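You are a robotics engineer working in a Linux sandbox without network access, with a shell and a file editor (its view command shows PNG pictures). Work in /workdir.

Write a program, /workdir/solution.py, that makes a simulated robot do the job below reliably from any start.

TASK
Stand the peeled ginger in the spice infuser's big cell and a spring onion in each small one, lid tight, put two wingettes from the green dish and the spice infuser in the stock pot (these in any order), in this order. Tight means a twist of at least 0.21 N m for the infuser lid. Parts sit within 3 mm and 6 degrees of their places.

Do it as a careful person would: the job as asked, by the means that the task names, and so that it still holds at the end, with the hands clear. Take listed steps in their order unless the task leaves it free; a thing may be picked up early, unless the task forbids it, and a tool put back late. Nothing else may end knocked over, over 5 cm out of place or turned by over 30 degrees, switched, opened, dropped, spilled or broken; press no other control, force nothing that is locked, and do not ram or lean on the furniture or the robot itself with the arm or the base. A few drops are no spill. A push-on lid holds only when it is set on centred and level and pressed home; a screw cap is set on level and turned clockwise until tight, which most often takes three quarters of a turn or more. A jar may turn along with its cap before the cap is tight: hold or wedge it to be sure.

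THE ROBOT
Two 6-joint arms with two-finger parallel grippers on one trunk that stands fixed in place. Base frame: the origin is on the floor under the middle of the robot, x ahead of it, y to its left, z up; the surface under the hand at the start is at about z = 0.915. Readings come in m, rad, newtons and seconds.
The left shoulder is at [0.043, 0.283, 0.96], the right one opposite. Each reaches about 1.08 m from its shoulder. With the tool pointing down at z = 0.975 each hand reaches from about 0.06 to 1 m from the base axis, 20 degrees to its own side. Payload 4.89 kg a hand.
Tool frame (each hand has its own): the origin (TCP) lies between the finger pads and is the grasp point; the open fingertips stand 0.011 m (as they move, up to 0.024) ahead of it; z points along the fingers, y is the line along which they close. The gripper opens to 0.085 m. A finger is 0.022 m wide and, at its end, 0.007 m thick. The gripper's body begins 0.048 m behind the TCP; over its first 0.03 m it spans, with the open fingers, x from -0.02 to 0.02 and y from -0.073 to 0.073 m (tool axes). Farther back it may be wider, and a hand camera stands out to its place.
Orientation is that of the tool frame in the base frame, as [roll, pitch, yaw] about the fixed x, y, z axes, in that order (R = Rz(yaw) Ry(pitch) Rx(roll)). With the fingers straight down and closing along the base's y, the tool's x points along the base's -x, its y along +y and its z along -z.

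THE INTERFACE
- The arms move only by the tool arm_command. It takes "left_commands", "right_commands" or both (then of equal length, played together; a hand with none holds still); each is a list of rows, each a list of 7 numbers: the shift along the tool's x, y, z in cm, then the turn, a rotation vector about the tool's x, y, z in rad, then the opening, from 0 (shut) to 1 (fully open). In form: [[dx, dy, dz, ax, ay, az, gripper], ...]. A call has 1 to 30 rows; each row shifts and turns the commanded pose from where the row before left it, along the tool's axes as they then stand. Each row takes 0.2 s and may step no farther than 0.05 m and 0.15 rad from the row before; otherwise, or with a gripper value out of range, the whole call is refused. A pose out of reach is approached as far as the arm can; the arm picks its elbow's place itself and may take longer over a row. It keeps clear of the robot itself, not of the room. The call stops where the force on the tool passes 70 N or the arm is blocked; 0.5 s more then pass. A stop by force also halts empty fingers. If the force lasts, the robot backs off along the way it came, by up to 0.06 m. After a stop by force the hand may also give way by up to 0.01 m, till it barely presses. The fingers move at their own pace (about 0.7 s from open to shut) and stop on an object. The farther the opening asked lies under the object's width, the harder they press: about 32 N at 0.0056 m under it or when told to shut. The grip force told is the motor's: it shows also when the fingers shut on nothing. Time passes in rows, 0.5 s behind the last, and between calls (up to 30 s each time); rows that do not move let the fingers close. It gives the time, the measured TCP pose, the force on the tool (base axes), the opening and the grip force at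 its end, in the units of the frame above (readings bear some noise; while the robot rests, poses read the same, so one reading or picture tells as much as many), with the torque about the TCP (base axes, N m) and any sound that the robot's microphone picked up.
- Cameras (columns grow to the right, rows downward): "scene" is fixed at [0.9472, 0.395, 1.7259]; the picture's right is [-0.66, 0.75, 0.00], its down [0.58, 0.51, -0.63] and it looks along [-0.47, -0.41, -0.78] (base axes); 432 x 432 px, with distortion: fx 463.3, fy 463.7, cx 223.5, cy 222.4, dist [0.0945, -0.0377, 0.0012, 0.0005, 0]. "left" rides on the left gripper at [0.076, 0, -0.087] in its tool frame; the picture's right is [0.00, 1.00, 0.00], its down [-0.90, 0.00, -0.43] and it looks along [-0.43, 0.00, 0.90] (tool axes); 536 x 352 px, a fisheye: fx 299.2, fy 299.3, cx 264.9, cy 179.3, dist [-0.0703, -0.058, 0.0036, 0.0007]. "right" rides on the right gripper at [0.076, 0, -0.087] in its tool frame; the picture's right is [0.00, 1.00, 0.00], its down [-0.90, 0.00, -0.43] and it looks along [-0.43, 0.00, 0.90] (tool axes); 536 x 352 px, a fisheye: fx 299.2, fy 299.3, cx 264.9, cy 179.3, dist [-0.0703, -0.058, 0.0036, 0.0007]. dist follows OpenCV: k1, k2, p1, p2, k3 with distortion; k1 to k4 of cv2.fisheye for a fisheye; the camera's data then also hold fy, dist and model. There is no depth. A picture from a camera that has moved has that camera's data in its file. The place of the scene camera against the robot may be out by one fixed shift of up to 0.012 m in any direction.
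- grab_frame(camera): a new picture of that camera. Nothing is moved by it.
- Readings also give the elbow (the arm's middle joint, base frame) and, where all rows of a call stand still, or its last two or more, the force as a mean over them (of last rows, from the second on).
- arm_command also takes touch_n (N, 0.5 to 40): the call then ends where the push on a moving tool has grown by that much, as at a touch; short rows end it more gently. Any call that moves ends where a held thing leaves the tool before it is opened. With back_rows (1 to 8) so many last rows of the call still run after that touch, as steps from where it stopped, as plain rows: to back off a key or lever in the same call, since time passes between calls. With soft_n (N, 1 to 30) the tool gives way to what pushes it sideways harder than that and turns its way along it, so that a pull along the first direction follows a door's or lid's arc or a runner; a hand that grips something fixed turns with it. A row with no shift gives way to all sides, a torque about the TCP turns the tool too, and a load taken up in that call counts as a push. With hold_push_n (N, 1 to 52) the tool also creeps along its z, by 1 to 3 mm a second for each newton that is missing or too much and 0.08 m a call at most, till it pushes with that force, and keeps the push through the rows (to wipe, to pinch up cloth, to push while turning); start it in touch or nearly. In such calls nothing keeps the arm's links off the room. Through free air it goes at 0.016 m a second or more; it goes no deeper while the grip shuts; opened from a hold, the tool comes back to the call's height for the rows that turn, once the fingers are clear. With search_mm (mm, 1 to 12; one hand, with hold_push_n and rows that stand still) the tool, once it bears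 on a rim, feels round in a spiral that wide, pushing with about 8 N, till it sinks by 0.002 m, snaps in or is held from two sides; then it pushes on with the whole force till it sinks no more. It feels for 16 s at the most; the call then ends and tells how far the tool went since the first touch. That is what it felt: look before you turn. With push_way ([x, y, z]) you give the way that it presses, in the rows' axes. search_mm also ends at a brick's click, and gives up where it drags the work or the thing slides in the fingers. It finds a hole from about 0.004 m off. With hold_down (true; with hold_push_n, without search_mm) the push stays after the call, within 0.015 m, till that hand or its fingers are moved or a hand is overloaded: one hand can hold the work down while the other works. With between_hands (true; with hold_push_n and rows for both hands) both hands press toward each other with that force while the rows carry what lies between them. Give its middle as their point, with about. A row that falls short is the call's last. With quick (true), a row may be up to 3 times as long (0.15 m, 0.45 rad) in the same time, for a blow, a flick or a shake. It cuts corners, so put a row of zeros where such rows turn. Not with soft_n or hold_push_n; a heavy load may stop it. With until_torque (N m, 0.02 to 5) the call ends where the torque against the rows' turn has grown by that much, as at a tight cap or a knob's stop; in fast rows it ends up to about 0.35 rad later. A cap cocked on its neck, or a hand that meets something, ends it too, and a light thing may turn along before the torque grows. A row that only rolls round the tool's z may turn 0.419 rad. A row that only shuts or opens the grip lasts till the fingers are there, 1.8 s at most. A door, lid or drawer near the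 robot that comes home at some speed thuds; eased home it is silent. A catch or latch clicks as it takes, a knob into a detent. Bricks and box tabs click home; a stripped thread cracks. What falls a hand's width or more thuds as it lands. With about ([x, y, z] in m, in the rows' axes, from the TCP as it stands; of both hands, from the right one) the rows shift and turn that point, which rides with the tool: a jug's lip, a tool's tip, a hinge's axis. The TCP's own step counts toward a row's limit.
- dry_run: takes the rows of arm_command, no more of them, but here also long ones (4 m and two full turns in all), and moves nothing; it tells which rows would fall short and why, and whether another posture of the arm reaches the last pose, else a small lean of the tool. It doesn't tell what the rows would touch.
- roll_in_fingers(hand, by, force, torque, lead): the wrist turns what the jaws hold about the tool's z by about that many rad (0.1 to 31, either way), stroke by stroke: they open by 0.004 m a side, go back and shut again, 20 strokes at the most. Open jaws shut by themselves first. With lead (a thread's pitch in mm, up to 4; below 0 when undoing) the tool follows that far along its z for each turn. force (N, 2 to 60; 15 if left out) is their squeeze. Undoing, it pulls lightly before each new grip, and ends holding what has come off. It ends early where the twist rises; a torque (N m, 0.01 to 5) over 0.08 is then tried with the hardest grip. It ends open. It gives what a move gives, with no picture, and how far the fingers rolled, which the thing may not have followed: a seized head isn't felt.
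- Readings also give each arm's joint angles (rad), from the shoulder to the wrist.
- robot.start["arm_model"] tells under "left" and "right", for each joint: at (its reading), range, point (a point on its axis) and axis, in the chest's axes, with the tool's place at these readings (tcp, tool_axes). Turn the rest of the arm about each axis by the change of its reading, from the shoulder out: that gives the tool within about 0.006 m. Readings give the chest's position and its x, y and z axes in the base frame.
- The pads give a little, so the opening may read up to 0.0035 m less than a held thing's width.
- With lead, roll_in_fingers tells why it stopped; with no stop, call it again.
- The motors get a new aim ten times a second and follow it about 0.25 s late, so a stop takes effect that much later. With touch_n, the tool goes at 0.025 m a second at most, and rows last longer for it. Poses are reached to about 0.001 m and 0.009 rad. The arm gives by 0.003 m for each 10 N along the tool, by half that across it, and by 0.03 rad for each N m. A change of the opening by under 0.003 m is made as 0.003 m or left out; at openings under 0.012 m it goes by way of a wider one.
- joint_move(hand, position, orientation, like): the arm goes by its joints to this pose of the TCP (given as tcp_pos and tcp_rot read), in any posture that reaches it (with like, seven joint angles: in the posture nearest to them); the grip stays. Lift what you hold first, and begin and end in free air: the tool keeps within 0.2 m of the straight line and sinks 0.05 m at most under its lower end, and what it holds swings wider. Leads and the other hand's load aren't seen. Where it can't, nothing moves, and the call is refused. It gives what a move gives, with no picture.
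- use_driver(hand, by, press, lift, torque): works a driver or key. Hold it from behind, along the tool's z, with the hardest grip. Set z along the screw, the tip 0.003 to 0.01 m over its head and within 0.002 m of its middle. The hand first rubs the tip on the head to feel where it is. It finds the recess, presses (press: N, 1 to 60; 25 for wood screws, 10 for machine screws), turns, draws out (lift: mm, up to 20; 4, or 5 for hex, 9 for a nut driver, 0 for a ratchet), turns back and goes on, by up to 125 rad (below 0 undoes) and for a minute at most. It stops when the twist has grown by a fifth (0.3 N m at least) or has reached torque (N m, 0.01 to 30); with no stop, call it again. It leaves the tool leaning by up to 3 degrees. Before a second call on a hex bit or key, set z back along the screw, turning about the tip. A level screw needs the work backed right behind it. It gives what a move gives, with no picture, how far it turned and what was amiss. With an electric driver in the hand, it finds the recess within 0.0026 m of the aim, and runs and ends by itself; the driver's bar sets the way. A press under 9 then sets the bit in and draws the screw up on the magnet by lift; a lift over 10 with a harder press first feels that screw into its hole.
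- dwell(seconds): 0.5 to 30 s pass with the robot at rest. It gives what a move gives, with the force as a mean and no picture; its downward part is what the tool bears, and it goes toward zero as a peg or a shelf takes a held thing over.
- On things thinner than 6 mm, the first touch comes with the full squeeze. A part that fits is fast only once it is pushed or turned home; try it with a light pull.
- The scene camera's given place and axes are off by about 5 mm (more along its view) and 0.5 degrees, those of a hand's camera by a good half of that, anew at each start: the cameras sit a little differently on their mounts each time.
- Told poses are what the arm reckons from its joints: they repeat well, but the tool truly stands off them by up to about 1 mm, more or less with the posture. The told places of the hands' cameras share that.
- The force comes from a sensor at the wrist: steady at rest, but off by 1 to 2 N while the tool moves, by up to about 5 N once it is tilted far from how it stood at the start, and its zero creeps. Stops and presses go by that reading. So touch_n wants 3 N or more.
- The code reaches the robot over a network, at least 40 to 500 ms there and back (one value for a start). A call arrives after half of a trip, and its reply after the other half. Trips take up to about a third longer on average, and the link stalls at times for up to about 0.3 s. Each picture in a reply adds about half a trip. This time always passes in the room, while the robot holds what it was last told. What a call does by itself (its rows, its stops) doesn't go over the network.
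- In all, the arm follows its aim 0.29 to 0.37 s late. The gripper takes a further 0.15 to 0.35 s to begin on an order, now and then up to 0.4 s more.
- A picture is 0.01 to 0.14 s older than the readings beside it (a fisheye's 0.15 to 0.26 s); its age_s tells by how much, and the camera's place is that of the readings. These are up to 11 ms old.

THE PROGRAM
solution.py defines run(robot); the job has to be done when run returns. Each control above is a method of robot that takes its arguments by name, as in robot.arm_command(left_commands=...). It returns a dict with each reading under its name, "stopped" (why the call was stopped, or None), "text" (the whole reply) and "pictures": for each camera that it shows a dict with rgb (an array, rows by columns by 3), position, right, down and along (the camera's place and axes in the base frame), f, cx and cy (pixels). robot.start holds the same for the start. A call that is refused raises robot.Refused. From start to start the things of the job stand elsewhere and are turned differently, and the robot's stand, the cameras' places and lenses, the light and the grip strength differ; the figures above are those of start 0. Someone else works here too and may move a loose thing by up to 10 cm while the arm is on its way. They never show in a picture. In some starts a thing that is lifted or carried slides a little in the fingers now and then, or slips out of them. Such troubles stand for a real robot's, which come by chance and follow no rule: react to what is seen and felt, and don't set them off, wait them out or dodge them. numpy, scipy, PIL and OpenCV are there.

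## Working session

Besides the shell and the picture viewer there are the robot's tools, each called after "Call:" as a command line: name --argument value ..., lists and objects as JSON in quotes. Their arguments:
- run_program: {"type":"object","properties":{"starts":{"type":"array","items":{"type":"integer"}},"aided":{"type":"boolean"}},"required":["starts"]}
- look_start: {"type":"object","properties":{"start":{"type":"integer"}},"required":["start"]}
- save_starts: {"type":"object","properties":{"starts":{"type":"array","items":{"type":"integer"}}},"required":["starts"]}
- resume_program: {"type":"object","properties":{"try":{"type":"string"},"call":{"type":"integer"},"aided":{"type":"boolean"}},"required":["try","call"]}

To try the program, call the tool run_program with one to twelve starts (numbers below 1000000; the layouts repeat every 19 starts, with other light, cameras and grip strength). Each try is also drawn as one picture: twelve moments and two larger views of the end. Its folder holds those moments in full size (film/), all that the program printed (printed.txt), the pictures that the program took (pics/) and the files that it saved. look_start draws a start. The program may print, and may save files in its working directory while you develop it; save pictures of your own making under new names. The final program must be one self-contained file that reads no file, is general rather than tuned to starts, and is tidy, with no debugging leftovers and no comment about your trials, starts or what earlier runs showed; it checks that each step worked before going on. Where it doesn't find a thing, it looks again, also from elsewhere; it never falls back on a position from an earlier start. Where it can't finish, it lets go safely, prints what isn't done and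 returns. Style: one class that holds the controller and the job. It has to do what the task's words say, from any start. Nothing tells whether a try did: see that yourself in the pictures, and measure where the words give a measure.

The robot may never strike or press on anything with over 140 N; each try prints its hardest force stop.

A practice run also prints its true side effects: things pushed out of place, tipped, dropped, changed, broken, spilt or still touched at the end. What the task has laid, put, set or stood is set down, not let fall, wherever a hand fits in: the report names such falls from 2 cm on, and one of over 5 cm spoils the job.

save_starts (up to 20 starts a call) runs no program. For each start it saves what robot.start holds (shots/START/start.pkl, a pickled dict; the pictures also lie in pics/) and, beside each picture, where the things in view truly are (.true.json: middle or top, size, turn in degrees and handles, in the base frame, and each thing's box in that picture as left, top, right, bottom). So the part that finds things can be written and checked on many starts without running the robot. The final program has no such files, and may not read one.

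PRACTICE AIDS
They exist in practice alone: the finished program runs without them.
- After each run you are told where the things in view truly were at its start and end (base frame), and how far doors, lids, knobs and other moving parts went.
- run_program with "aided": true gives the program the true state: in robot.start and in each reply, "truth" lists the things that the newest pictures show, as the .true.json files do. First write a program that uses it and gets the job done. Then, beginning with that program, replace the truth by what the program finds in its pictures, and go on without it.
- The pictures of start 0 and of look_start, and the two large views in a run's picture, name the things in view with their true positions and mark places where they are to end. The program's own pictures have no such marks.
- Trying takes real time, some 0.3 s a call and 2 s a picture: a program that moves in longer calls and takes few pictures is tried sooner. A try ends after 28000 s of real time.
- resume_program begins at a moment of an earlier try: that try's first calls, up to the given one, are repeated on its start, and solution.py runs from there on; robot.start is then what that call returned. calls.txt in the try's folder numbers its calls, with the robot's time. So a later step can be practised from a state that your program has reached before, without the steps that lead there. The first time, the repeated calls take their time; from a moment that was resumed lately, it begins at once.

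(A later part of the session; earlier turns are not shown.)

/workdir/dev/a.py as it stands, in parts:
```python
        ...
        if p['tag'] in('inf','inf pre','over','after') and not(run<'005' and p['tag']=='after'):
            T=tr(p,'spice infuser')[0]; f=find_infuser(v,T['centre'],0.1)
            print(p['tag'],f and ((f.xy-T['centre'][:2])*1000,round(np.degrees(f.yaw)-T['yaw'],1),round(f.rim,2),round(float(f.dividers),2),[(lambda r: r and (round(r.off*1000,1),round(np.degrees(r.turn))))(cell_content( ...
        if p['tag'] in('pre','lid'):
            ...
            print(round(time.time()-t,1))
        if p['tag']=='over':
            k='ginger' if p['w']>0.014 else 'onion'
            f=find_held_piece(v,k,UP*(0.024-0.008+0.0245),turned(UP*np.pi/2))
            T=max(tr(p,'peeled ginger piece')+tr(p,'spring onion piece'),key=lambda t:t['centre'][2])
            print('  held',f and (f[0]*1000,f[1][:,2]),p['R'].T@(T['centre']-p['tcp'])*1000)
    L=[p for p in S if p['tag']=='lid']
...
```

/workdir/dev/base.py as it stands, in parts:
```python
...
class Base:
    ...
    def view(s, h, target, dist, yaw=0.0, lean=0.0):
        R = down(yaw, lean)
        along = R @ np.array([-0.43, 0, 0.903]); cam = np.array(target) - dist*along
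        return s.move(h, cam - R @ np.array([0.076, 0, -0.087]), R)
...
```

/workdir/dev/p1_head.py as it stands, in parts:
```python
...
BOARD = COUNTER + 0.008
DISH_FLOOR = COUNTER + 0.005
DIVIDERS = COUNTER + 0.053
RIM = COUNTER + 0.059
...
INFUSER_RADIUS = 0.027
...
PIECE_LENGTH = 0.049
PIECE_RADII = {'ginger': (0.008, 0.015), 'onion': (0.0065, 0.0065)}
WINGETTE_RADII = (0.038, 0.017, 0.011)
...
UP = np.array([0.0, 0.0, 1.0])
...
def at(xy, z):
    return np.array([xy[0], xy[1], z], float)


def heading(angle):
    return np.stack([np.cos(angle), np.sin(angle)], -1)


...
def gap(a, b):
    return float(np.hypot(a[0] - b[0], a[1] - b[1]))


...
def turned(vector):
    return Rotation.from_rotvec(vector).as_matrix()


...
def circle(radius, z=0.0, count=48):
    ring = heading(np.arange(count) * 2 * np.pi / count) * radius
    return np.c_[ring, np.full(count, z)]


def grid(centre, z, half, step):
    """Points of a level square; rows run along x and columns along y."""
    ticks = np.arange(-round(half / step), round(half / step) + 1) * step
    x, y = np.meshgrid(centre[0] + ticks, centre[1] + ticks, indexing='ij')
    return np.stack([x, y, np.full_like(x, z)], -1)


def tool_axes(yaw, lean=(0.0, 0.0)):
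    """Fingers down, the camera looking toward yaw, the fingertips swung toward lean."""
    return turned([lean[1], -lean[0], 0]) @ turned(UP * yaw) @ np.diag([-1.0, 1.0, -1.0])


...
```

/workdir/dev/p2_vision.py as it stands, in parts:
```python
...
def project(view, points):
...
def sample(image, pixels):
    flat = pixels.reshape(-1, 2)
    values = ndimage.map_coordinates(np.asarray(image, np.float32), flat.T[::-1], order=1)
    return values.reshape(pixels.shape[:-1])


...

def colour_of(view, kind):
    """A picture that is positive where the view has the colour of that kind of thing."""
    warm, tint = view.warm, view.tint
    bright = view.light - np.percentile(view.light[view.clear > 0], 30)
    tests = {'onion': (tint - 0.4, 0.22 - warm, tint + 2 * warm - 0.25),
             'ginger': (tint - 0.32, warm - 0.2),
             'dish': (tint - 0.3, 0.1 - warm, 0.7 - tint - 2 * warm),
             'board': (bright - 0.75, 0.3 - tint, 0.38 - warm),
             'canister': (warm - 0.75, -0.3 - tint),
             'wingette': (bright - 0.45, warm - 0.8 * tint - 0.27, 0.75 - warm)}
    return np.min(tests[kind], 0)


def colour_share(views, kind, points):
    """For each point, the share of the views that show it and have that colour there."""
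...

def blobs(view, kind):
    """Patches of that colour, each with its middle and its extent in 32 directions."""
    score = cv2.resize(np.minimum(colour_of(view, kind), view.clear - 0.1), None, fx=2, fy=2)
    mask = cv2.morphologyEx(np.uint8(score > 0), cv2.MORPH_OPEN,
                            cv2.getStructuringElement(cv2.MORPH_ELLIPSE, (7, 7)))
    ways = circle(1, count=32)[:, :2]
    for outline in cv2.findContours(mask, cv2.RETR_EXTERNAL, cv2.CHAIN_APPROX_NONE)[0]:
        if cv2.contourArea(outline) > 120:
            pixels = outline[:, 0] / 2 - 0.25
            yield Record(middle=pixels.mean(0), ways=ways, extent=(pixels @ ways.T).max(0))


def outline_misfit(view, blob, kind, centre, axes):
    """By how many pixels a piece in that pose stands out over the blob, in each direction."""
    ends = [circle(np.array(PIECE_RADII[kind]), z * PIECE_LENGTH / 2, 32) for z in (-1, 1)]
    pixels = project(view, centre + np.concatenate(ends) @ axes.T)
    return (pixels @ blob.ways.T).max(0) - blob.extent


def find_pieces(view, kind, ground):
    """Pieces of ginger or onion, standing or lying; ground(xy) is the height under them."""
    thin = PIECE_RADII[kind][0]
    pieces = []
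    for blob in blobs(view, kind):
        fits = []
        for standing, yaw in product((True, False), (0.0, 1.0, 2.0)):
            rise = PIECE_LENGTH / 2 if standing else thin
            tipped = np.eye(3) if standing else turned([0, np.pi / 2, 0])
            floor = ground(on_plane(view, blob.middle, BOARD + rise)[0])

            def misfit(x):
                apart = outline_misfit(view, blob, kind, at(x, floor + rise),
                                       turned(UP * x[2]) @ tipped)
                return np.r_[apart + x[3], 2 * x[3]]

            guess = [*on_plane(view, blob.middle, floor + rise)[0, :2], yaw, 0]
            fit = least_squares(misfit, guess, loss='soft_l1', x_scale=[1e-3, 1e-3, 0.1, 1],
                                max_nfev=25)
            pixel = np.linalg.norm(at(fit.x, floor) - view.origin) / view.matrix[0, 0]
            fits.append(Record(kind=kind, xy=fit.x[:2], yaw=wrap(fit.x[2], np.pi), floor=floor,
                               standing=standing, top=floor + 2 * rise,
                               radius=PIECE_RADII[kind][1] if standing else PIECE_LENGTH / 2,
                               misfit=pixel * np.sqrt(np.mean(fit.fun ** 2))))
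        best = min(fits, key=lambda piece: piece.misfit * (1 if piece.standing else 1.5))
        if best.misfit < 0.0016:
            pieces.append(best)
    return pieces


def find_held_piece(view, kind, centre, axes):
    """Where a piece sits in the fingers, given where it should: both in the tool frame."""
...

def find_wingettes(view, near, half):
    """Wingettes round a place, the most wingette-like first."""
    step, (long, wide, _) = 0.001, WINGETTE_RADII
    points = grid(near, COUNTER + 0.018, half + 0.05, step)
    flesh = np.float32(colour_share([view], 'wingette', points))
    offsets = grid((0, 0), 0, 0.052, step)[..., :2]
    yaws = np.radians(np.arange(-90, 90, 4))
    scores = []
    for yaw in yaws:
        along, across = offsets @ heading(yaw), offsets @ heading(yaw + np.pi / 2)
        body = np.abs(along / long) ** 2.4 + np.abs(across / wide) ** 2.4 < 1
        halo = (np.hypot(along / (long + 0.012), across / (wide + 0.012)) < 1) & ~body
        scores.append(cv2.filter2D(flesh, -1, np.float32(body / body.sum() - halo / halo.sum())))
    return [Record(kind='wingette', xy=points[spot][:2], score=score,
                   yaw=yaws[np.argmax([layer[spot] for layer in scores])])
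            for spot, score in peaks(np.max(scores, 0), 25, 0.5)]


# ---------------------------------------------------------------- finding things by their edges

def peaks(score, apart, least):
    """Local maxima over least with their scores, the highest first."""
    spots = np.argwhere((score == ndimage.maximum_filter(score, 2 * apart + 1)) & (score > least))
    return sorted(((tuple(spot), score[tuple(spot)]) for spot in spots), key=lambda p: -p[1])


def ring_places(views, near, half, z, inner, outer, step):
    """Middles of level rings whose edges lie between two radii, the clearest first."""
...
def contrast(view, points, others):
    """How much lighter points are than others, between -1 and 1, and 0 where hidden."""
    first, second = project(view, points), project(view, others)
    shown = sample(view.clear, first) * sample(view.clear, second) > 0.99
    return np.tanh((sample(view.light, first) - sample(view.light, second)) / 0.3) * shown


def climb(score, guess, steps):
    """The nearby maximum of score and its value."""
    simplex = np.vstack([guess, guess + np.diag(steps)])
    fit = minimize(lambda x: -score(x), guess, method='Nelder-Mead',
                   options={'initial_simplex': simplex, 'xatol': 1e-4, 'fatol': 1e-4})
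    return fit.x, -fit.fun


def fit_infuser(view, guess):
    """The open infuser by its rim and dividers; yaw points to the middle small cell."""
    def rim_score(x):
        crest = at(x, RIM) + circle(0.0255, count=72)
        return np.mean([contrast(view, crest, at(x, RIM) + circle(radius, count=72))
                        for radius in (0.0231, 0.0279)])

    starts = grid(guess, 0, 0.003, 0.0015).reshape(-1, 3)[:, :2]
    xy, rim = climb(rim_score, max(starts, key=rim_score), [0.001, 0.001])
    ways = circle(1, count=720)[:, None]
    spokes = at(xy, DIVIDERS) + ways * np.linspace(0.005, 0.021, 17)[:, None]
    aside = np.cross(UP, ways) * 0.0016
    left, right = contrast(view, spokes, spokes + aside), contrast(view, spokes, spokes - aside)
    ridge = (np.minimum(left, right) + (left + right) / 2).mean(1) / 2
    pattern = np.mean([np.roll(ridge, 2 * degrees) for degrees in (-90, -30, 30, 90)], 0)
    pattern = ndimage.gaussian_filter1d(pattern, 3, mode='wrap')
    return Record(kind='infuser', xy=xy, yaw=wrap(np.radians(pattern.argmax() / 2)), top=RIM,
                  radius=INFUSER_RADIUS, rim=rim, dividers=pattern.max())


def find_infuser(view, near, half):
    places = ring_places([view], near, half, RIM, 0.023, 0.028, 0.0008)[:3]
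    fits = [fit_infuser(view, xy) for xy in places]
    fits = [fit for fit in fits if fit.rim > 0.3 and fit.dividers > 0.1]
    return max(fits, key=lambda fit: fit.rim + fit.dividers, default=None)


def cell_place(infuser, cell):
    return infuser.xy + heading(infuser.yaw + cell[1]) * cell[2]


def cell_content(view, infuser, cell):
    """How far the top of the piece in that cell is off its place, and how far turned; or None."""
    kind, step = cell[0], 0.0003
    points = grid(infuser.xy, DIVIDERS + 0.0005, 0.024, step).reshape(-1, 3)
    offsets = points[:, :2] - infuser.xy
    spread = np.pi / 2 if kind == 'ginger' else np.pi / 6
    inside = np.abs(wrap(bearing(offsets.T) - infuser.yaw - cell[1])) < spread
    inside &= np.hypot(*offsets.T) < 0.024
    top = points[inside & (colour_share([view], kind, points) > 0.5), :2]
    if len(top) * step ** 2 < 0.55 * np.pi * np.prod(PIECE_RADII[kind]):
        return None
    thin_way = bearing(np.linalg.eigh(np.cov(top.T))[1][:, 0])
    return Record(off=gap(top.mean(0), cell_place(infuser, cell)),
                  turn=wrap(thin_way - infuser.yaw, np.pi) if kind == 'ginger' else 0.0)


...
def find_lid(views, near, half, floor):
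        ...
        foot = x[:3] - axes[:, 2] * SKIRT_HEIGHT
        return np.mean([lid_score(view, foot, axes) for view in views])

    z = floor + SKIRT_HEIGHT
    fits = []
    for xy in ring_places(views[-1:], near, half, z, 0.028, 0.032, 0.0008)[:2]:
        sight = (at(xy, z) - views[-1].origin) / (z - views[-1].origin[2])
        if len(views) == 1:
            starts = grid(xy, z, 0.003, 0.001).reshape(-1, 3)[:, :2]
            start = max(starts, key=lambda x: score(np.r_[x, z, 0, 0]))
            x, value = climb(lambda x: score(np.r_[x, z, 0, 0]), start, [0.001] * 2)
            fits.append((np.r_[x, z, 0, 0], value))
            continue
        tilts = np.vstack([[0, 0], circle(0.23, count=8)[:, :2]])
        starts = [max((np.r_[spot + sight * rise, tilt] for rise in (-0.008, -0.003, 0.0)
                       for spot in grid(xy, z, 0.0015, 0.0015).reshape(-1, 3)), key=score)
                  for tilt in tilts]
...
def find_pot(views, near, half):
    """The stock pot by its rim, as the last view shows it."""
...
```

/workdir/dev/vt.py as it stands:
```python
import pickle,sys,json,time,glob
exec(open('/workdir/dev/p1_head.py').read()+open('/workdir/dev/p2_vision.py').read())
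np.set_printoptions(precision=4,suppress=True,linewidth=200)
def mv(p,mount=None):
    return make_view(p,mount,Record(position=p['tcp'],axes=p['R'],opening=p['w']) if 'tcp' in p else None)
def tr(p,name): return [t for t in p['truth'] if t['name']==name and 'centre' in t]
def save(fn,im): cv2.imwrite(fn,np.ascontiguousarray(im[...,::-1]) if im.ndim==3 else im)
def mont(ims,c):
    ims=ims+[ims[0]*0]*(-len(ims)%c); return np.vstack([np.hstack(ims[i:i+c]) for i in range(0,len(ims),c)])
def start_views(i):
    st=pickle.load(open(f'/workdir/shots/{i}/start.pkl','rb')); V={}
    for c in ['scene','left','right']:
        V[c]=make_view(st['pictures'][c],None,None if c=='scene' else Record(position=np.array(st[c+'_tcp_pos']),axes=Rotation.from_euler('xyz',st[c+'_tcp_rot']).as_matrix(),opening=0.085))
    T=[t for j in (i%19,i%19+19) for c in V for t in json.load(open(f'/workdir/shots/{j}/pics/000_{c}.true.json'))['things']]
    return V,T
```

```bash
cd /workdir && python3 - <<'EOF'
exec(open('/workdir/dev/vt.py').read())
S=pickle.load(open(f'runs/005_start0/shots.pkl','rb'))
for t in S[-1]['truth']: print(t)
P=[]
for i in range(38):
    st=pickle.load(open(f'/workdir/shots/{i}/start.pkl','rb')); P.append([*st['left_tcp_pos'],*st['right_tcp_pos'],abs(st['left_tcp_rot'][2]),abs(st['right_tcp_rot'][2])])
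print(np.min(P,0),np.max(P,0)); print(st.keys())
print(json.load(open('shots/0/pics/000_scene.true.json')).keys())
EOF
cat runs/005_start0/printed.txt | cut -c1-260 | tail -32; ls runs/005_start0 runs/005_start0/pics | head -30
```

```text
{'name': 'spice infuser', 'centre': [0.402, 0.0, 0.945], 'size': [0.054, 0.054, 0.06], 'yaw': -3.0, 'tilt': 0, 'foot_top_z': [0.915, 0.975]}
{'name': 'peeled ginger piece', 'centre': [0.392, 0.0, 0.943], 'size': [0.016, 0.03, 0.049], 'yaw': -3.0, 'tilt': 0, 'foot_top_z': [0.919, 0.968]}
{'name': 'spring onion piece', 'centre': [0.41, -0.014, 0.943], 'size': [0.013, 0.013, 0.049], 'yaw': -92.0, 'tilt': 0, 'foot_top_z': [0.919, 0.968]}
{'name': 'spring onion piece', 'centre': [0.419, -0.001, 0.943], 'size': [0.013, 0.013, 0.049], 'yaw': -93.0, 'tilt': 0, 'foot_top_z': [0.919, 0.968]}
{'name': 'spring onion piece', 'centre': [0.411, 0.013, 0.943], 'size': [0.013, 0.013, 0.049], 'yaw': -87.0, 'tilt': 0, 'foot_top_z': [0.919, 0.968]}
{'name': 'infuser lid', 'centre': [0.56, 0.228, 0.937], 'size': [0.061, 0.061, 0.028], 'yaw': -90.0, 'tilt': 0, 'foot_top_z': [0.923, 0.951]}
{'name': 'wingette', 'centre': [0.742, 0.218, 0.931], 'size': [0.076, 0.034, 0.022], 'yaw': -86.0, 'tilt': 0, 'foot_top_z': [0.92, 0.942]}
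{'name': 'wingette', 'centre': [0.678, 0.218, 0.931], 'size': [0.076, 0.033, 0.022], 'yaw': -94.0, 'tilt': 0, 'foot_top_z': [0.92, 0.942]}
{'name': 'small white board', 'centre': [0.56, 0.175, 0.919], 'size': [0.18, 0.13, 0.008], 'yaw': -90.0, 'tilt': 0, 'foot_top_z': [0.915, 0.923]}
{'name': 'chicken wing', 'centre': [0.633, -0.254, 0.94], 'corners': [[0.654, -0.298, 0.958], [0.65, -0.218, 0.941], [0.589, -0.242, 0.931], [0.642, -0.306, 0.959]], 'top_z': 0.968}
{'name': 'stock pot', 'centre': [0.68, -0.217, 1.003], 'size': [0.255, 0.32, 0.175], 'yaw': -90.0, 'tilt': 0, 'foot_top_z': [0.915, 1.09], 'handles': [[0.83, -0.2, 1.057], [0.53, -0.234, 1.057]]}
{'name': 'green dish', 'centre': [0.71, 0.218, 0.921], 'size': [0.125, 0.135, 0.012], 'yaw': -90.0, 'tilt': 0, 'foot_top_z': [0.915, 0.927]}
{'name': 'salt canister lid', 'centre': [0.789, 0.077, 1.06], 'size': [0.082, 0.082, 0.012], 'yaw': -28.0, 'tilt': 0, 'foot_top_z': [1.054, 1.066]}
{'name': 'red salt canister', 'centre': [0.789, 0.077, 0.989], 'size': [0.082, 0.082, 0.148], 'yaw': -28.0, 'tilt': 0, 'foot_top_z': [0.915, 1.063]}
{'name': 'chicken wing', 'centre': [0.578, -0.582, 0.937], 'corners': [[0.664, -0.53, 0.932], [0.654, -0.521, 0.93], [0.544, -0.624, 0.942], [0.566, -0.644, 0.942]], 'top_z': 0.958}
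{'name': 'chicken wing', 'centre': [0.636, -0.478, 0.938], 'corners': [[0.662, -0.508, 0.936], [0.637, -0.433, 0.947], [0.589, -0.473, 0.937], [0.653, -0.522, 0.935]], 'top_z': 0.958}
[ 0.327   0.1151  1.1811  0.3572 -0.2489  1.1793  3.138   3.136 ] [ 0.553   0.6577  1.2867  0.531  -0.0451  1.2879  3.142   3.142 ]
dict_keys(['stopped', 'text', 'time', 'left_tcp_pos', 'left_tcp_rot', 'left_force', 'left_moment', 'left_grip_width', 'left_grasp_force', 'left_joint angles', 'left_elbow', 'right_tcp_pos', 'right_tcp_rot', 'right_force', 'right_moment', 'right_grip_width', 'right_grasp_force', 'right_joint angles', 'right_elbow', 'chest position', 'chest axes', 'pictures', 'arm_model'])
dict_keys(['time_s', 'things'])
  err [-1.   0.2 -0.1] 1
STOP stopped in row 4 (left hand): the force on the tool changed by as much
 t 43.5 [0.4007, 0.0001, 0.9662] [3.141, -0.003, 3.14] F [-0.3, -0.5, -0.2] M [0.04, -0.03, -0.01] w 0.054 19.1  []
    [('spice in', [0.402, 0.0, 0.945], -2.0, 0)]
  err [-0.6 -0.1 -0.1] 1
grip t 58.4 [0.6004, 0.1548, 0.9882] [3.14, -0.004, 1.571] F [0.0, 0.0, -0.3] M [0.0, 0.01, 0.0] w 0.0156 12.0  []
 t 60.3 [0.5999, 0.1548, 1.0488] [3.14, -0.004, 1.571] F [0.2, -0.1, -1.1] M [0.01, 0.03, 0.0] w 0.0156 11.5  []
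  err [-0.3 -0.4  0.5] 1
    [('peeled g', [0.391, 0.001, 1.004], -2.0, 1)]
in t 70.4 [0.3907, 0.0002, 1.0003] [3.136, -0.003, 1.534] F [0.6, -0.3, -0.2] M [0.05, 0.11, 0.01] w 0.0156 11.6  []
    [('spice in', [0.402, 0.0, 0.945], -2.0, 0), ('peeled g', [0.391, 0.0, 0.943], -2.0, 0)]
  err [0.2 0.7 0.6] 1
grip t 84.2 [0.5217, 0.1561, 0.9873] [3.136, 0.003, 2.089] F [0.1, 0.3, 0.3] M [-0.06, 0.03, -0.01] w 0.0128 11.1  []
 t 86.3 [0.5221, 0.1568, 1.0495] [3.136, 0.003, 2.089] F [0.6, -0.2, -0.5] M [0.04, 0.08, -0.02] w 0.0128 10.8  []
  err [-0.1 -0.7  1. ] 1
    [('spring o', [0.411, -0.014, 1.004], -92.0, 0), ('spring o', [0.522, 0.107, 0.947], -90.0, 0), ('spring o', [0.586, 0.103, 0.947], -90.0, 0)]
in t 95.9 [0.4102, -0.0151, 1.0007] [3.136, -0.004, 2.059] F [0.0, 0.2, 0.4] M [-0.04, 0.0, 0.01] w 0.0128 11.6  []
    [('spice in', [0.402, 0.0, 0.945], -2.0, 0), ('spring o', [0.41, -0.014, 0.943], -91.0, 0), ('spring o', [0.522, 0.107, 0.947], -90.0, 0), ('spring o', [0.586, 0.103, 0.947], -90.0, 0)]
  err [-0.1 -0.4 -0.2] 1
grip t 110.5 [0.5225, 0.1065, 0.9881] [-3.142, 0.002, -3.142] F [0.1, 0.1, 0.5] M [-0.02, 0.01, -0.02] w 0.0128 11.6  []
 t 112.3 [0.5219, 0.107, 1.0486] [-3.14, 0.002, -3.142] F [0.4, 0.1, -0.7] M [-0.03, 0.08, -0.01] w 0.0128 11.1  []
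  err [ 1.  -0.2 -0.2] 1
    [('spring o', [0.41, -0.014, 0.943], -91.0, 0), ('spring o', [0.417, 0.0, 1.005], -92.0, 0), ('spring o', [0.586, 0.103, 0.947], -90.0, 0)]
in t 121.8 [0.4189, -0.0004, 1.0009] [3.14, 0.004, 3.108] F [0.6, 0.2, -0.3] M [-0.03, 0.09, 0.0] w 0.0128 11.4  []
    [('spice in', [0.402, 0.0, 0.945], -2.0, 0), ('spring o', [0.41, -0.014, 0.943], -91.0, 0), ('spring o', [0.419, 0.0, 0.943], -92.0, 0), ('spring o', [0.586, 0.103, 0.947], -90.0, 0)]
  err [-0.1 -1.   0.1] 1
grip t 135.7 [0.5858, 0.104, 0.9879] [-3.136, 0.003, -2.096] F [0.2, -0.1, -0.4] M [0.02, 0.03, 0.0] w 0.0128 10.5  []
 t 137.6 [0.5863, 0.1034, 1.0493] [-3.136, 0.003, -2.096] F [0.2, -0.1, -0.7] M [0.01, 0.02, -0.02] w 0.0128 10.9  []
  err [ 0.2 -0.2 -1. ] 1
    [('spring o', [0.41, -0.014, 0.943], -91.0, 0), ('spring o', [0.419, 0.0, 0.943], -92.0, 0), ('spring o', [0.411, 0.013, 1.004], -91.0, 0)]
in t 147.2 [0.4109, 0.0143, 1.0015] [-3.138, -0.002, -2.133] F [-0.5, 0.1, 0.2] M [-0.02, -0.05, -0.01] w 0.0128 10.1  []
    [('spice in', [0.402, 0.0, 0.945], -3.0, 0), ('spring o', [0.41, -0.014, 0.943], -92.0, 0), ('spring o', [0.419, -0.001, 0.943], -93.0, 0), ('spring o', [0.411, 0.013, 0.943], -87.0, 0)]
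runs/005_start0:
calls.txt
film
film.png
pics
printed.txt
shots.pkl
solution.py

runs/005_start0/pics:
000_left.json
000_left.png
000_right.json
000_right.png
000_scene.json
000_scene.png
004_left.json
004_left.png
006_left.json
006_left.png
009_left.json
009_left.png
011_left.json
011_left.png
014_left.json
014_left.png
016_left.json
016_left.png
019_left.json
019_left.png
```

```bash
cd /workdir && cat > /tmp/f.py <<'EOF'
exec(open('/workdir/dev/vt.py').read())
ims=[]
for run in ('003_start0','004_start1','009_start0'):
    S=pickle.load(open(f'runs/{run}/shots.pkl','rb'))
    for k,p in enumerate(S):
        if p['cam']=='right':
            print(run,k,p['tag'],p['position'],p.get('w'))
            p.setdefault('w',0.085); v=mv(p); T=tr(p,'stock pot')
            if T and gap(T[0]['centre'],p['position'])<0.16:
                f=find_pot([v],T[0]['centre'],0.05); print('   pot',f and ((f.xy-T[0]['centre'][:2])*1000,f.score))
                ims.append(p['rgb'])
                px=project(v,grid(T[0]['centre'],0.945,0.125,0.25/351))[:352,:352]
                im=np.dstack([sample(p['rgb'][...,k],px) for k in range(3)])
                o=np.zeros_like(p['rgb']); o[:im.shape[0],:im.shape[1]]=im[::-1,::-1]; ims.append(o)
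save('pics/m.png',mont(ims,2))
EOF
python3 /tmp/f.py
```

```text
003_start0 8 pot [ 0.6532 -0.2012  1.3229] 0.0852
   pot (array([ 3.8342, -4.7972]), np.float64(0.4372360408306122))
003_start0 9 pot [ 0.6823 -0.2172  1.2359] 0.0852
   pot (array([-0.3496, -3.0898]), np.float64(0.16574087738990784))
009_start0 0 closed [ 0.3311 -0.0029  1.1469] 0.04
009_start0 1 held inf [ 0.3311 -0.0027  1.297 ] 0.022
009_start0 2 in pot [ 0.5983 -0.2171  1.1617] 0.022
   pot (array([18.6207, -0.7608]), np.float64(0.18712206184864044))
009_start0 3 after [ 0.6633 -0.2168  1.248 ] 0.04
   pot (array([ 8.3754, -2.8489]), np.float64(0.21398289501667023))
```

View /workdir/pics/m.png

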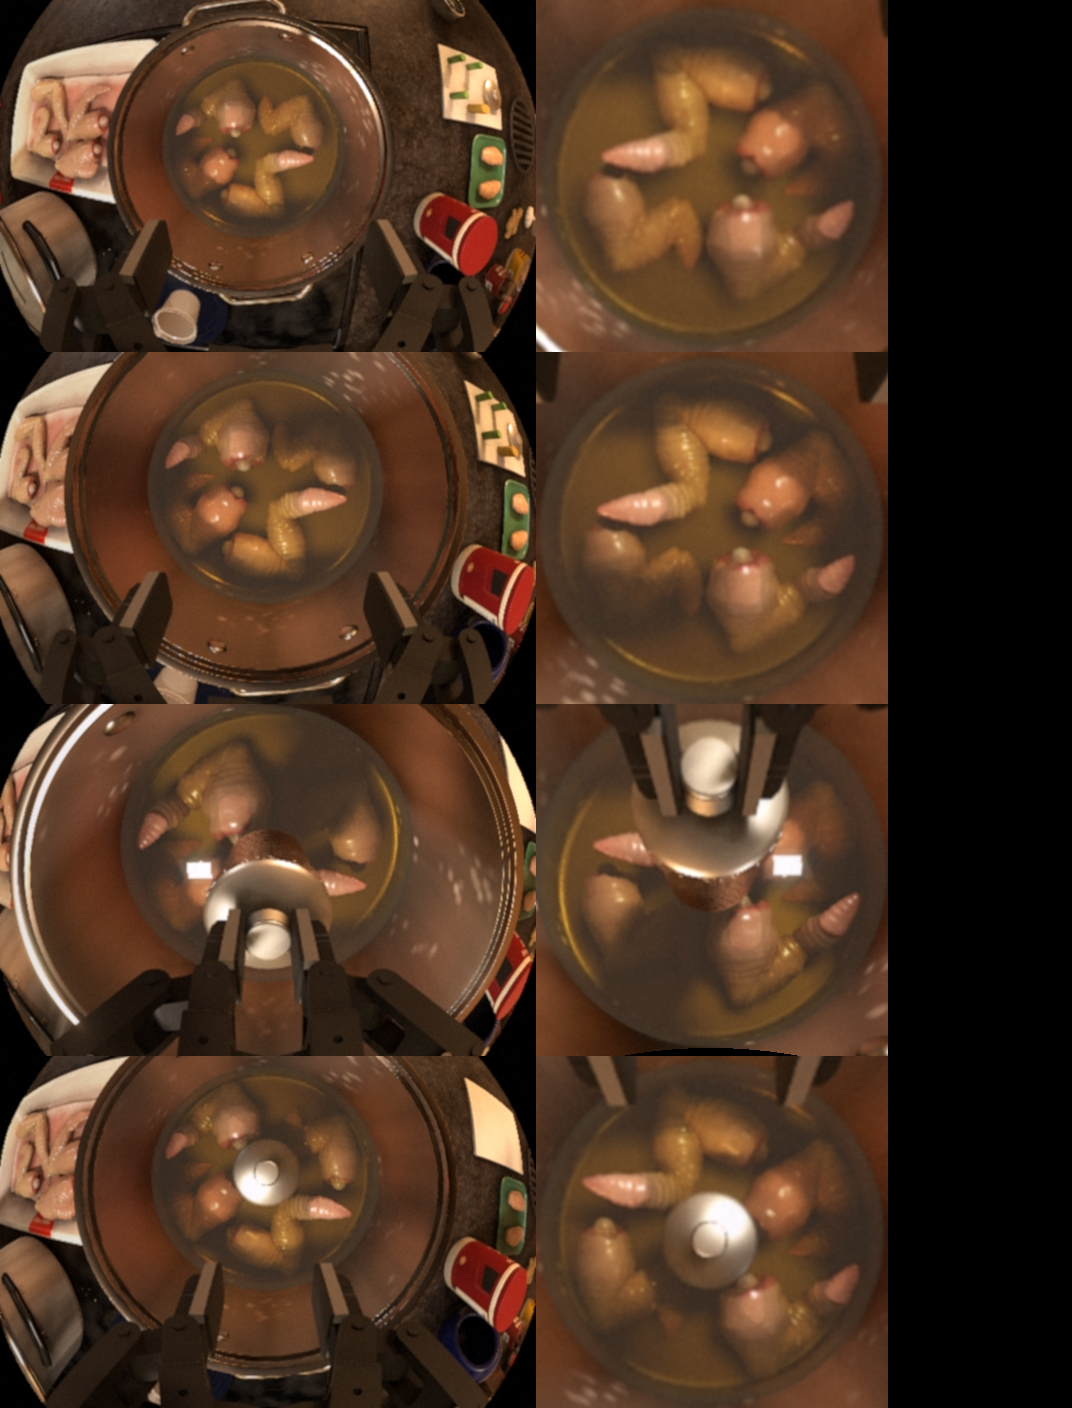

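```bash
cd /workdir && cut -c1-200 runs/012_start0/printed.txt | tail -40; grep -h -o "stopped in[^']*" runs/*/printed.txt runs/*/calls.txt | sed 's/row [0-9]*/row N/' | sort | uniq -c; tail -5 runs/012_start0/calls.txt | cut -c1-400
```

```text
[0.126, 0.052, 0.0, 2.314, 2.34, 0.264, 1.541]
STOP stopped in row 7 (right hand): the force on the tool changed by as muc
 t 237.4 [0.4061, -0.0057, 0.9444] [-3.138, -1.305, 1.7] F [-0.1, 3.3, 2.2] M [-0.42, -0.04, -0.02] w 0.0852 0.0  []
[0.126, 0.311, 0.0, 2.391, 2.677, 0.265, 1.548]
 t 240.1 [0.406, -0.0058, 0.9447] [3.14, -1.307, 1.705] F [-0.5, 2.9, 2.3] M [-0.39, -0.05, -0.05] w 0.0536 31.2  []
    [('spice in', [0.405, 0.0, 0.945], -13.0, 0)]
 t 246.6 [0.4048, 0.0001, 0.9849] [-3.135, 0.0, 2.096] F [0.3, -0.2, 0.0] M [0.03, 0.05, 0.0] w 0.0848 0.1  []
 t 249.2 [0.404, -0.0006, 0.9854] [-3.135, -0.002, 2.096] F [-0.6, -1.3, 2.4] M [-0.04, 0.28, -0.05] w 0.0608 31.3  []
 t 249.2 [0.4061, -0.0058, 0.9447] [3.137, -1.307, 1.708] F [1.0, 3.0, 3.5] M [-0.6, -0.12, 0.02] w 0.0536 31.9  []
0.04 2.068 [-2.3, -3.5, 2.9] 0.26 -0.33 84.0 -13.0 None []
0.04 2.028 [-2.0, -4.0, 2.1] 0.27 -0.29 82.0 -13.0 None []
0.04 1.99 [-0.7, -5.3, 2.7] 0.35 -0.43 80.0 -13.0 None []
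0.04 1.951 [-0.8, -5.2, 1.9] 0.37 -0.45 77.0 -13.0 None []
0.04 1.913 [-1.3, -5.0, 3.0] 0.38 -0.5 75.0 -13.0 None []
0.04 1.867 [-1.7, -4.1, 2.3] 0.39 -0.4 73.0 -13.0 None []
0.04 1.84 [-1.6, -5.7, 2.1] 0.7 -0.78 72.0 -14.0 None []
0.04 1.799 [-0.9, -3.5, 1.9] 0.66 -0.74 72.0 -14.0 None []
0.04 1.763 [-2.2, -3.1, 0.6] 0.8 -0.87 72.0 -14.0 None []
0.04 1.723 [-0.8, -0.9, 0.6] 0.91 -0.94 72.0 -14.0 None []
0.04 1.677 [-0.4, -0.7, 0.9] 0.7 -0.78 72.0 -14.0 None []
0.04 1.637 [0.0, -0.3, -0.2] 0.63 -0.72 72.0 -14.0 None []
0.04 1.593 [0.3, -0.3, -0.5] 0.53 -0.59 72.0 -14.0 None []
0.04 1.546 [0.2, -0.5, -0.7] 0.42 -0.51 72.0 -13.0 None []
0.04 1.504 [-0.1, 0.5, -0.4] 0.26 -0.35 73.0 -13.0 None []
0.04 1.471 [0.0, -1.9, 0.3] 0.57 -0.67 72.0 -14.0 None []
0.04 1.438 [0.2, -1.2, 2.3] 0.8 -0.89 72.0 -14.0 None []
0.04 1.407 [2.0, -1.6, 1.9] 0.91 -0.97 71.0 -15.0 None []
0.04 1.361 [1.9, -1.9, 2.5] 0.83 -0.95 68.0 -18.0 None []
0.04 1.314 [1.2, 0.5, 2.3] 0.69 -0.72 65.0 -20.0 None []
-0.04 1.332 [1.4, 6.6, 2.8] -0.04 -0.05 66.0 -19.0 None []
-0.04 1.361 [1.9, 8.1, 1.7] -0.36 0.35 68.0 -19.0 None []
-0.04 1.4 [0.2, 7.5, 2.2] -0.39 0.29 70.0 -19.0 None []
-0.04 1.445 [0.8, 9.2, 0.9] -0.39 0.31 73.0 -19.0 None []
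-0.04 1.484 [0.2, 10.0, 4.0] -0.37 0.29 75.0 -19.0 None []
-0.04 1.522 [0.5, 9.4, 3.3] -0.33 0.27 77.0 -19.0 None []
      1 stopped in row N (left hand): the force on the tool changed by as muc
      3 stopped in row N (left hand): the force on the tool changed by as much
     12 stopped in row N (left hand): the force on the tool changed by as much as was asked; the commanded pose now lies on the row
      1 stopped in row N (left hand): the held thing left the tool; the comman
      1 stopped in row N (left hand): the torque grew by the amount asked; the commanded pose is now the measured one
      1 stopped in row N (right hand): the force on the tool changed by as mu
      2 stopped in row N (right hand): the force on the tool changed by as muc
157 283.8 s arm_command
158 285.6 s arm_command
159 287.2 s arm_command
160 288.8 s arm_command
161 290.3 s arm_command
```

```bash
cd /workdir && python3 - <<'EOF'
import re
s=open('dev/p2_vision.py').read()
def sub(name,new):
    global s
    m=re.search(r'^def '+name+r'\(.*?(?=^\n\n(def |# ---)|\Z)',s,re.S|re.M)
    s=s[:m.start()]+new.strip('\n')+'\n'+s[m.end():]
sub('colour_of','''
def colour_of(view, kind):
    """A picture that is positive where the view has the colour of that kind of thing."""
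    warm, tint = view.warm, view.tint
    bright = view.light - np.percentile(view.light[view.clear > 0], 30)
    tests = {'onion': (tint - warm - 0.3, 0.2 - warm, tint + 2.4 * warm),
             'ginger': (tint - 0.32, warm - 0.2),
             'dish': (tint - 0.3, 0.1 - warm, 0.7 - tint - 2 * warm),
             'board': (bright - 0.75, 0.3 - tint, 0.38 - warm),
             'canister': (warm - 0.75, -0.3 - tint),
             'wingette': (bright - 0.35, warm - 0.8 * tint, 0.9 - warm)}
    return np.min(tests[kind], 0)
''')
sub('blobs','''
def blobs(view, kind):
    """Patches of that colour, each with its middle and its extent in 32 directions."""
    score = cv2.resize(np.minimum(colour_of(view, kind), view.clear - 0.1), None, fx=2, fy=2)
    mask = cv2.morphologyEx(np.uint8(score > 0), cv2.MORPH_OPEN,
                            cv2.getStructuringElement(cv2.MORPH_ELLIPSE, (7, 7)))
    ways = circle(1, count=32)[:, :2]
    well_clear = ndimage.minimum_filter(view.clear, 3, mode='constant')
    for outline in cv2.findContours(mask, cv2.RETR_EXTERNAL, cv2.CHAIN_APPROX_NONE)[0]:
        if cv2.contourArea(outline) > 120:
            pixels = outline[:, 0] / 2 - 0.25
            yield Record(middle=pixels.mean(0), ways=ways, extent=(pixels @ ways.T).max(0),
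                         whole=sample(well_clear, pixels).min() > 0.5)
''')
s=s.replace('''    for blob in blobs(view, kind):
        fits = []
''','''    for blob in (blob for blob in blobs(view, kind) if blob.whole):
        fits = []
''')
sub('find_held_piece','''
def find_foot(view, kind, depth):
    """The lower end of a held piece in the tool frame, given how far ahead it stands."""
    def misfit(x, blob):
        middle = tool.position + tool.axes @ at(x, depth - PIECE_LENGTH / 2)
        apart = outline_misfit(view, blob, kind, middle, tool.axes @ turned(UP * np.pi / 2))
        return np.r_[apart[blob.ways[:, 1] < -0.3] + x[2], x[2]]

    tool = view.tool
    expected = project(view, tool.position + tool.axes[:, 2] * depth)
    fits = [least_squares(misfit, np.zeros(3), args=(blob,), x_scale=[1e-3, 1e-3, 1])
            for blob in blobs(view, kind) if np.linalg.norm(blob.middle - expected) < 70]
    feet = [at(fit.x, depth) for fit in fits if fit.cost < 25 and abs(fit.x[1]) < 0.005]
    return min(feet, key=np.linalg.norm, default=None)
''')
sub('find_wingettes','''
def find_wingettes(view, near, half):
    """Wingettes round a place, the most wingette-like first."""
    step, (long, wide, thick) = 0.001, WINGETTE_RADII
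    points = grid(near, DISH_FLOOR + thick, half + 0.05, step)
    flesh = sample(np.clip(colour_of(view, 'wingette'), 0, 0.25) * view.clear,
                   project(view, points))
    offsets = grid((0, 0), 0, 0.052, step)[..., :2]
    yaws = np.radians(np.arange(-90, 90, 4))
    scores = []
    for yaw in yaws:
        along, across = offsets @ heading(yaw), offsets @ heading(yaw + np.pi / 2)
        body = np.abs(along / long) ** 2.4 + np.abs(across / wide) ** 2.4 < 1
        halo = (np.hypot(along / (long + 0.012), across / (wide + 0.012)) < 1) & ~body
        scores.append(cv2.filter2D(flesh, -1, np.float32(body / body.sum() - halo / halo.sum())))
    return [Record(kind='wingette', xy=points[spot][:2], score=score, radius=long,
                   top=BOARD + 2 * thick, yaw=yaws[np.argmax([layer[spot] for layer in scores])])
            for spot, score in peaks(np.max(scores, 0), 25, 0.06)
            if gap(points[spot], near) < half]
''')
sub('fit_infuser','''
def divider_score(view, xy, yaws):
    """How clearly the dividers show as light lines, for each of these yaws of the infuser."""
    angles = np.add.outer(yaws, np.radians([-90, -30, 30, 90]))
    ways = np.stack([np.cos(angles), np.sin(angles), 0 * angles], -1)[..., None, :]
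    spokes = at(xy, DIVIDERS) + ways * np.linspace(0.005, 0.021, 17)[:, None]
    aside = np.cross(UP, ways) * 0.0017
    left, right = contrast(view, spokes, spokes + aside), contrast(view, spokes, spokes - aside)
    return (np.minimum(left, right) + (left + right) / 2).mean((-1, -2)) / 2


def fit_infuser(view, guess):
    """The open infuser by its rim and dividers; yaw points to the middle small cell."""
    def rim_score(x):
        crest = at(x, RIM) + circle(0.0255, count=72)
        return np.mean([contrast(view, crest, at(x, RIM) + circle(radius, count=72))
                        for radius in (0.0231, 0.0279)])

    centre, rim = climb(rim_score, max(spots(guess, 0.003, 0.0015), key=rim_score), [0.001] * 2)
    yaws, hubs = np.radians(np.arange(-180, 180, 2)), spots(centre, 0.0014, 0.0007)
    scores = np.array([divider_score(view, hub, yaws) for hub in hubs])
    hub, yaw = np.unravel_index(scores.argmax(), scores.shape)
    x, dividers = climb(lambda x: divider_score(view, x, x[2]), np.r_[hubs[hub], yaws[yaw]],
                        [0.0005, 0.0005, 0.02])
    return Record(kind='infuser', xy=(centre + x[:2]) / 2, yaw=x[2], top=RIM,
                  radius=INFUSER_RADIUS, rim=rim, dividers=dividers)
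''')
sub('find_infuser','''
def find_infuser(view, near, half):
    places = ring_places([view], near, half, RIM, 0.023, 0.028, 0.0008)[:3]
    fits = (fit_infuser(view, xy) for xy in places)
    return next((fit for fit in fits if fit.rim > 0.3 and fit.dividers > 0.15), None)
''')
sub('cell_content','''
def cell_content(view, infuser, cell):
    """How far the top of the piece in that cell is off its place, and how far turned; or None."""
    def outline(x, margin):
        edge = circle(np.add(PIECE_RADII[cell[0]], margin))
        return at(x, DIVIDERS) + edge @ turned(UP * (infuser.yaw + x[2])).T

    place = cell_place(infuser, cell)
    x, edge = climb(lambda x: contrast(view, outline(x, -0.0008), outline(x, 0.0008)).mean(),
                    np.r_[place, 0], [0.001, 0.001, 0.05])
    if edge < 0.15 or colour_share([view], cell[0], outline(x, -0.003)).mean() < 0.6:
        return None
    return Record(off=gap(x, place), turn=x[2] if cell[0] == 'ginger' else 0.0, edge=edge)
''')
s=s.replace("grid(xy, z, 0.003, 0.001).reshape(-1, 3)[:, :2]","spots(xy, 0.003, 0.001)")
open('dev/p2_vision.py','w').write(s)
h=open('dev/p1_head.py').read()
h=h.replace('''def tool_axes(''','''def spots(centre, half, step):
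    return grid(centre, 0, half, step)[..., :2].reshape(-1, 2)


def tool_axes(''',1)
open('dev/p1_head.py','w').write(h)
a=open('dev/a.py').read()
a=a.replace("f=find_held_piece(v,k,UP*(0.024-0.008+0.0245),turned(UP*np.pi/2))","f=find_foot(v,k,0.065)").replace("f and (f[0]*1000,f[1][:,2])","None if f is None else f*1000").replace("if p['tag']=='over':","if p['tag'] in('over','held'):").replace("round(np.degrees(r.turn))","round(np.degrees(r.turn)),round(float(r.edge),2)")
a+='''
for run in ('003_start0','004_start1'):
    for p in pickle.load(open(f'runs/{run}/shots.pkl','rb')):
        W=tr(p,'wingette')
        if W and p['cam']=='left':
            p.setdefault('w',0.085); t=time.time()
            print(p['tag'],[((f.xy-T['centre'][:2])*1000,round(np.degrees(f.yaw)-T['yaw'])%180,round(float(f.score),2)) for f in find_wingettes(mv(p),W[0]['centre'],0.15) for T in [min(W,key=lambda t:gap(t['centre'],f.xy))]],round(time.time()-t,1))
'''
open('dev/a.py','w').write(a)
EOF
echo "np.set_printoptions(legacy='1.25')" >> dev/vt.py; python3 dev/a.py
```

```text
[  0.3194  -0.0926   0.2413  -8.2939  12.4376 -24.3343] 1.5614571571350098
inf (array([-0.1549,  0.3594]), 60.1, 0.96, 0.54, [None, None, None, None]) 0.3
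inf (array([-0.5386, -0.0241]), 1.9, 0.99, 0.89, [None, None, None, None]) 0.3
inf (array([-1.406 ,  0.4965]), 1.4, 0.99, 0.92, [None, None, None, None]) 0.3
0.2
   onion True [ 3.  -0.9]  0.99 0.09;   onion True [ 3.4 -1.3]  0.66 0.14;0.2
   ginger True [1.8 2.4] 3 0.36 0.11;   onion True [2.5 0.8]  0.14 0.08;0.3
[0.559  0.1496 0.923 ] 0.0 0.7245623469352722 0.10551333427429199
[0.5588 0.149  0.923 ] 0.0 0.6468590497970581 0.11256146430969238
[0.5596 0.1485 0.923 ] 0.0 0.6877618432044983 0.14575576782226562
[0.5588 0.1494 0.9229] 0.029064907832020658 0.6956549882888794 1.8450250625610352
[0.5603 0.1499 0.9207] 0.10808611112503377 0.6712864637374878 1.4534404277801514
[ 2.216   1.1121 -2.6627 -0.8666 -2.6866  0.6765] 1.1590301990509033
inf pre (array([-0.8116, -0.5642]), -1.2, 0.97, 0.8, [None, None, None, None]) 0.4
inf (array([-1.2251,  0.2717]), 0.1, 0.98, 0.9, [None, None, None, None]) 0.3
   ginger True [-1.1 -0.1] 3 0.54 0.0;   onion True [-1.6 -3.6]  0.88 0.06;   onion True [-3.3 -2.4]  0.69 0.08;0.3
  held [-2.2576 -1.0949 65.    ] [ 0.0368  0.0351 40.8006]
over (array([-1.4182,  0.3248]), -0.5, 0.71, 0.76, [(4.6, 13, 0.42), None, None, None]) 0.3
  held [-0.7615 -0.6795 65.    ] [ 0.2151  0.7618 40.5057]
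after (array([-1.3879, -0.0527]), -0.5, 0.89, 0.95, [(1.5, -1, 0.99), None, None, None]) 0.3
   onion True [-0.5 -2. ]  0.71 0.0;0.1
  held [-0.2469 -1.5588 65.    ] [ 0.7182  1.1497 40.5051]
over (array([-1.3566,  0.0365]), -0.9, 0.9, 0.96, [(1.3, 2, 0.99), (4.8, 0, 0.57), None, None]) 0.3
  held [ 7.1526 -1.3654 65.    ] [-0.3696  1.0237 40.0052]
after (array([-1.5269,  0.2359]), -0.2, 0.99, 0.92, [(1.4, 1, 0.99), (0.5, 0, 0.84), None, None]) 0.3
   onion True [ 1.4 -0.7]  0.64 0.07;   onion True [ 0.8 -0.3]  0.75 0.0;0.1
  held [ 0.678  -0.0037 65.    ] [ 0.9816  1.0643 40.5965]
over (array([-1.253 ,  0.3736]), 0.2, 0.9, 0.86, [(1.4, 0, 0.99), (0.5, 0, 0.81), (4.2, 0, 0.59), None]) 0.3
  held None [ 0.6773  0.4189 40.1983]
after (array([-1.3167,  0.1151]), 0.3, 0.99, 0.87, [(1.4, -2, 0.99), (0.4, 0, 0.84), (0.6, 0, 0.84), None]) 0.3
   onion True [0.1 0. ]  0.83 0.0;0.2
  held [ 0.8085  0.0432 65.    ] [ 0.6204  0.29   41.2973]
over (array([-1.2747,  0.5665]), -0.3, 0.89, 0.76, [(1.5, -3, 0.98), (0.7, 0, 0.83), (0.5, 0, 0.85), (4.0, 0, 0.48)]) 0.3
  held None [ 0.9719 -0.9871 42.0058]
after (array([-0.482 , -0.0744]), -0.1, 0.96, 0.64, [(1.6, -1, 0.97), (0.7, 0, 0.83), (0.5, 0, 0.92), (0.8, 0, 0.91)]) 0.4
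inf top [] 0.6
inf near [] 0.5
13 [] 0.4
0 [] 0.5
lid top [(array([-2.,  0.]), 0, 0.2), (array([-12.,  -1.]), 176, 0.12)] 0.4
lid side [(array([-10.,   0.]), 4, 0.13), (array([-18., -17.]), 80, 0.09), (array([-20.,  76.]), 92, 0.09)] 0.4
gin top [(array([-1., -2.]), 0, 0.16), (array([ -5., -21.]), 156, 0.1), (array([   7., -134.]), 168, 0.06)] 0.4
dish [(array([-3., -1.]), 0, 0.21), (array([-0., -1.]), 0, 0.21)] 0.4
cal [] 0.4
cal [(array([-121.,  -86.]), 64, 0.13), (array([-108.,  -14.]), 28, 0.1)] 0.4
cal [] 0.4
cal [(array([-107.,  -10.]), 20, 0.12), (array([-138.,   28.]), 56, 0.11), (array([-125.,  -78.]), 56, 0.1)] 0.4
cal [] 0.4
cal [] 0.4
inf [(array([ -92., -108.]), 176, 0.12)] 0.4
inf [(array([-3., -5.]), 0, 0.21), (array([-104.,   14.]), 104, 0.14), (array([ -97., -106.]), 168, 0.13), (array([-147.,  -17.]), 144, 0.1)] 0.4
inf [] 0.4
lid [(array([-4.,  6.]), 0, 0.22), (array([-4.,  5.]), 8, 0.2), (array([-110.,   35.]), 64, 0.09), (array([-69., 104.]), 84, 0.08)] 0.4
lid [(array([-96.,   0.]), 176, 0.1), (array([-73., 100.]), 84, 0.08)] 0.5
lid [(array([ 3., -1.]), 0, 0.22), (array([0., 6.]), 172, 0.17), (array([-88.,   8.]), 0, 0.1), (array([-135.,  -65.]), 76, 0.09)] 0.4
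touch [] 0.4
after [] 0.4
touch [] 0.4
after [] 0.4
touch [] 0.4
after [] 0.4
touch [] 0.4
after [] 0.4
```

```bash
cd /workdir && cat > /tmp/g.py <<'EOF'
exec(open('/workdir/dev/vt.py').read())
ims=[]
def heat(a,lo,hi): return cv2.applyColorMap(np.uint8(np.clip((a-lo)/(hi-lo),0,1)*255),cv2.COLORMAP_JET)[...,::-1]
for run,tags in (('003_start0',('dish','pot')),('004_start1',('lid',))):
    seen=set()
    for p in pickle.load(open(f'runs/{run}/shots.pkl','rb')):
        if p['tag'] in tags and p['tag'] not in seen:
            seen.add(p['tag']); p.setdefault('w',0.085); v=mv(p)
            ims+= [p['rgb'],heat(v.warm-0.8*v.tint,-0.2,0.6),heat(v.light-np.percentile(v.light[v.clear>0],30),-0.5,2)]
save('pics/m.png',mont(ims,3))
EOF
python3 /tmp/g.py
```

```text
(no output)
```

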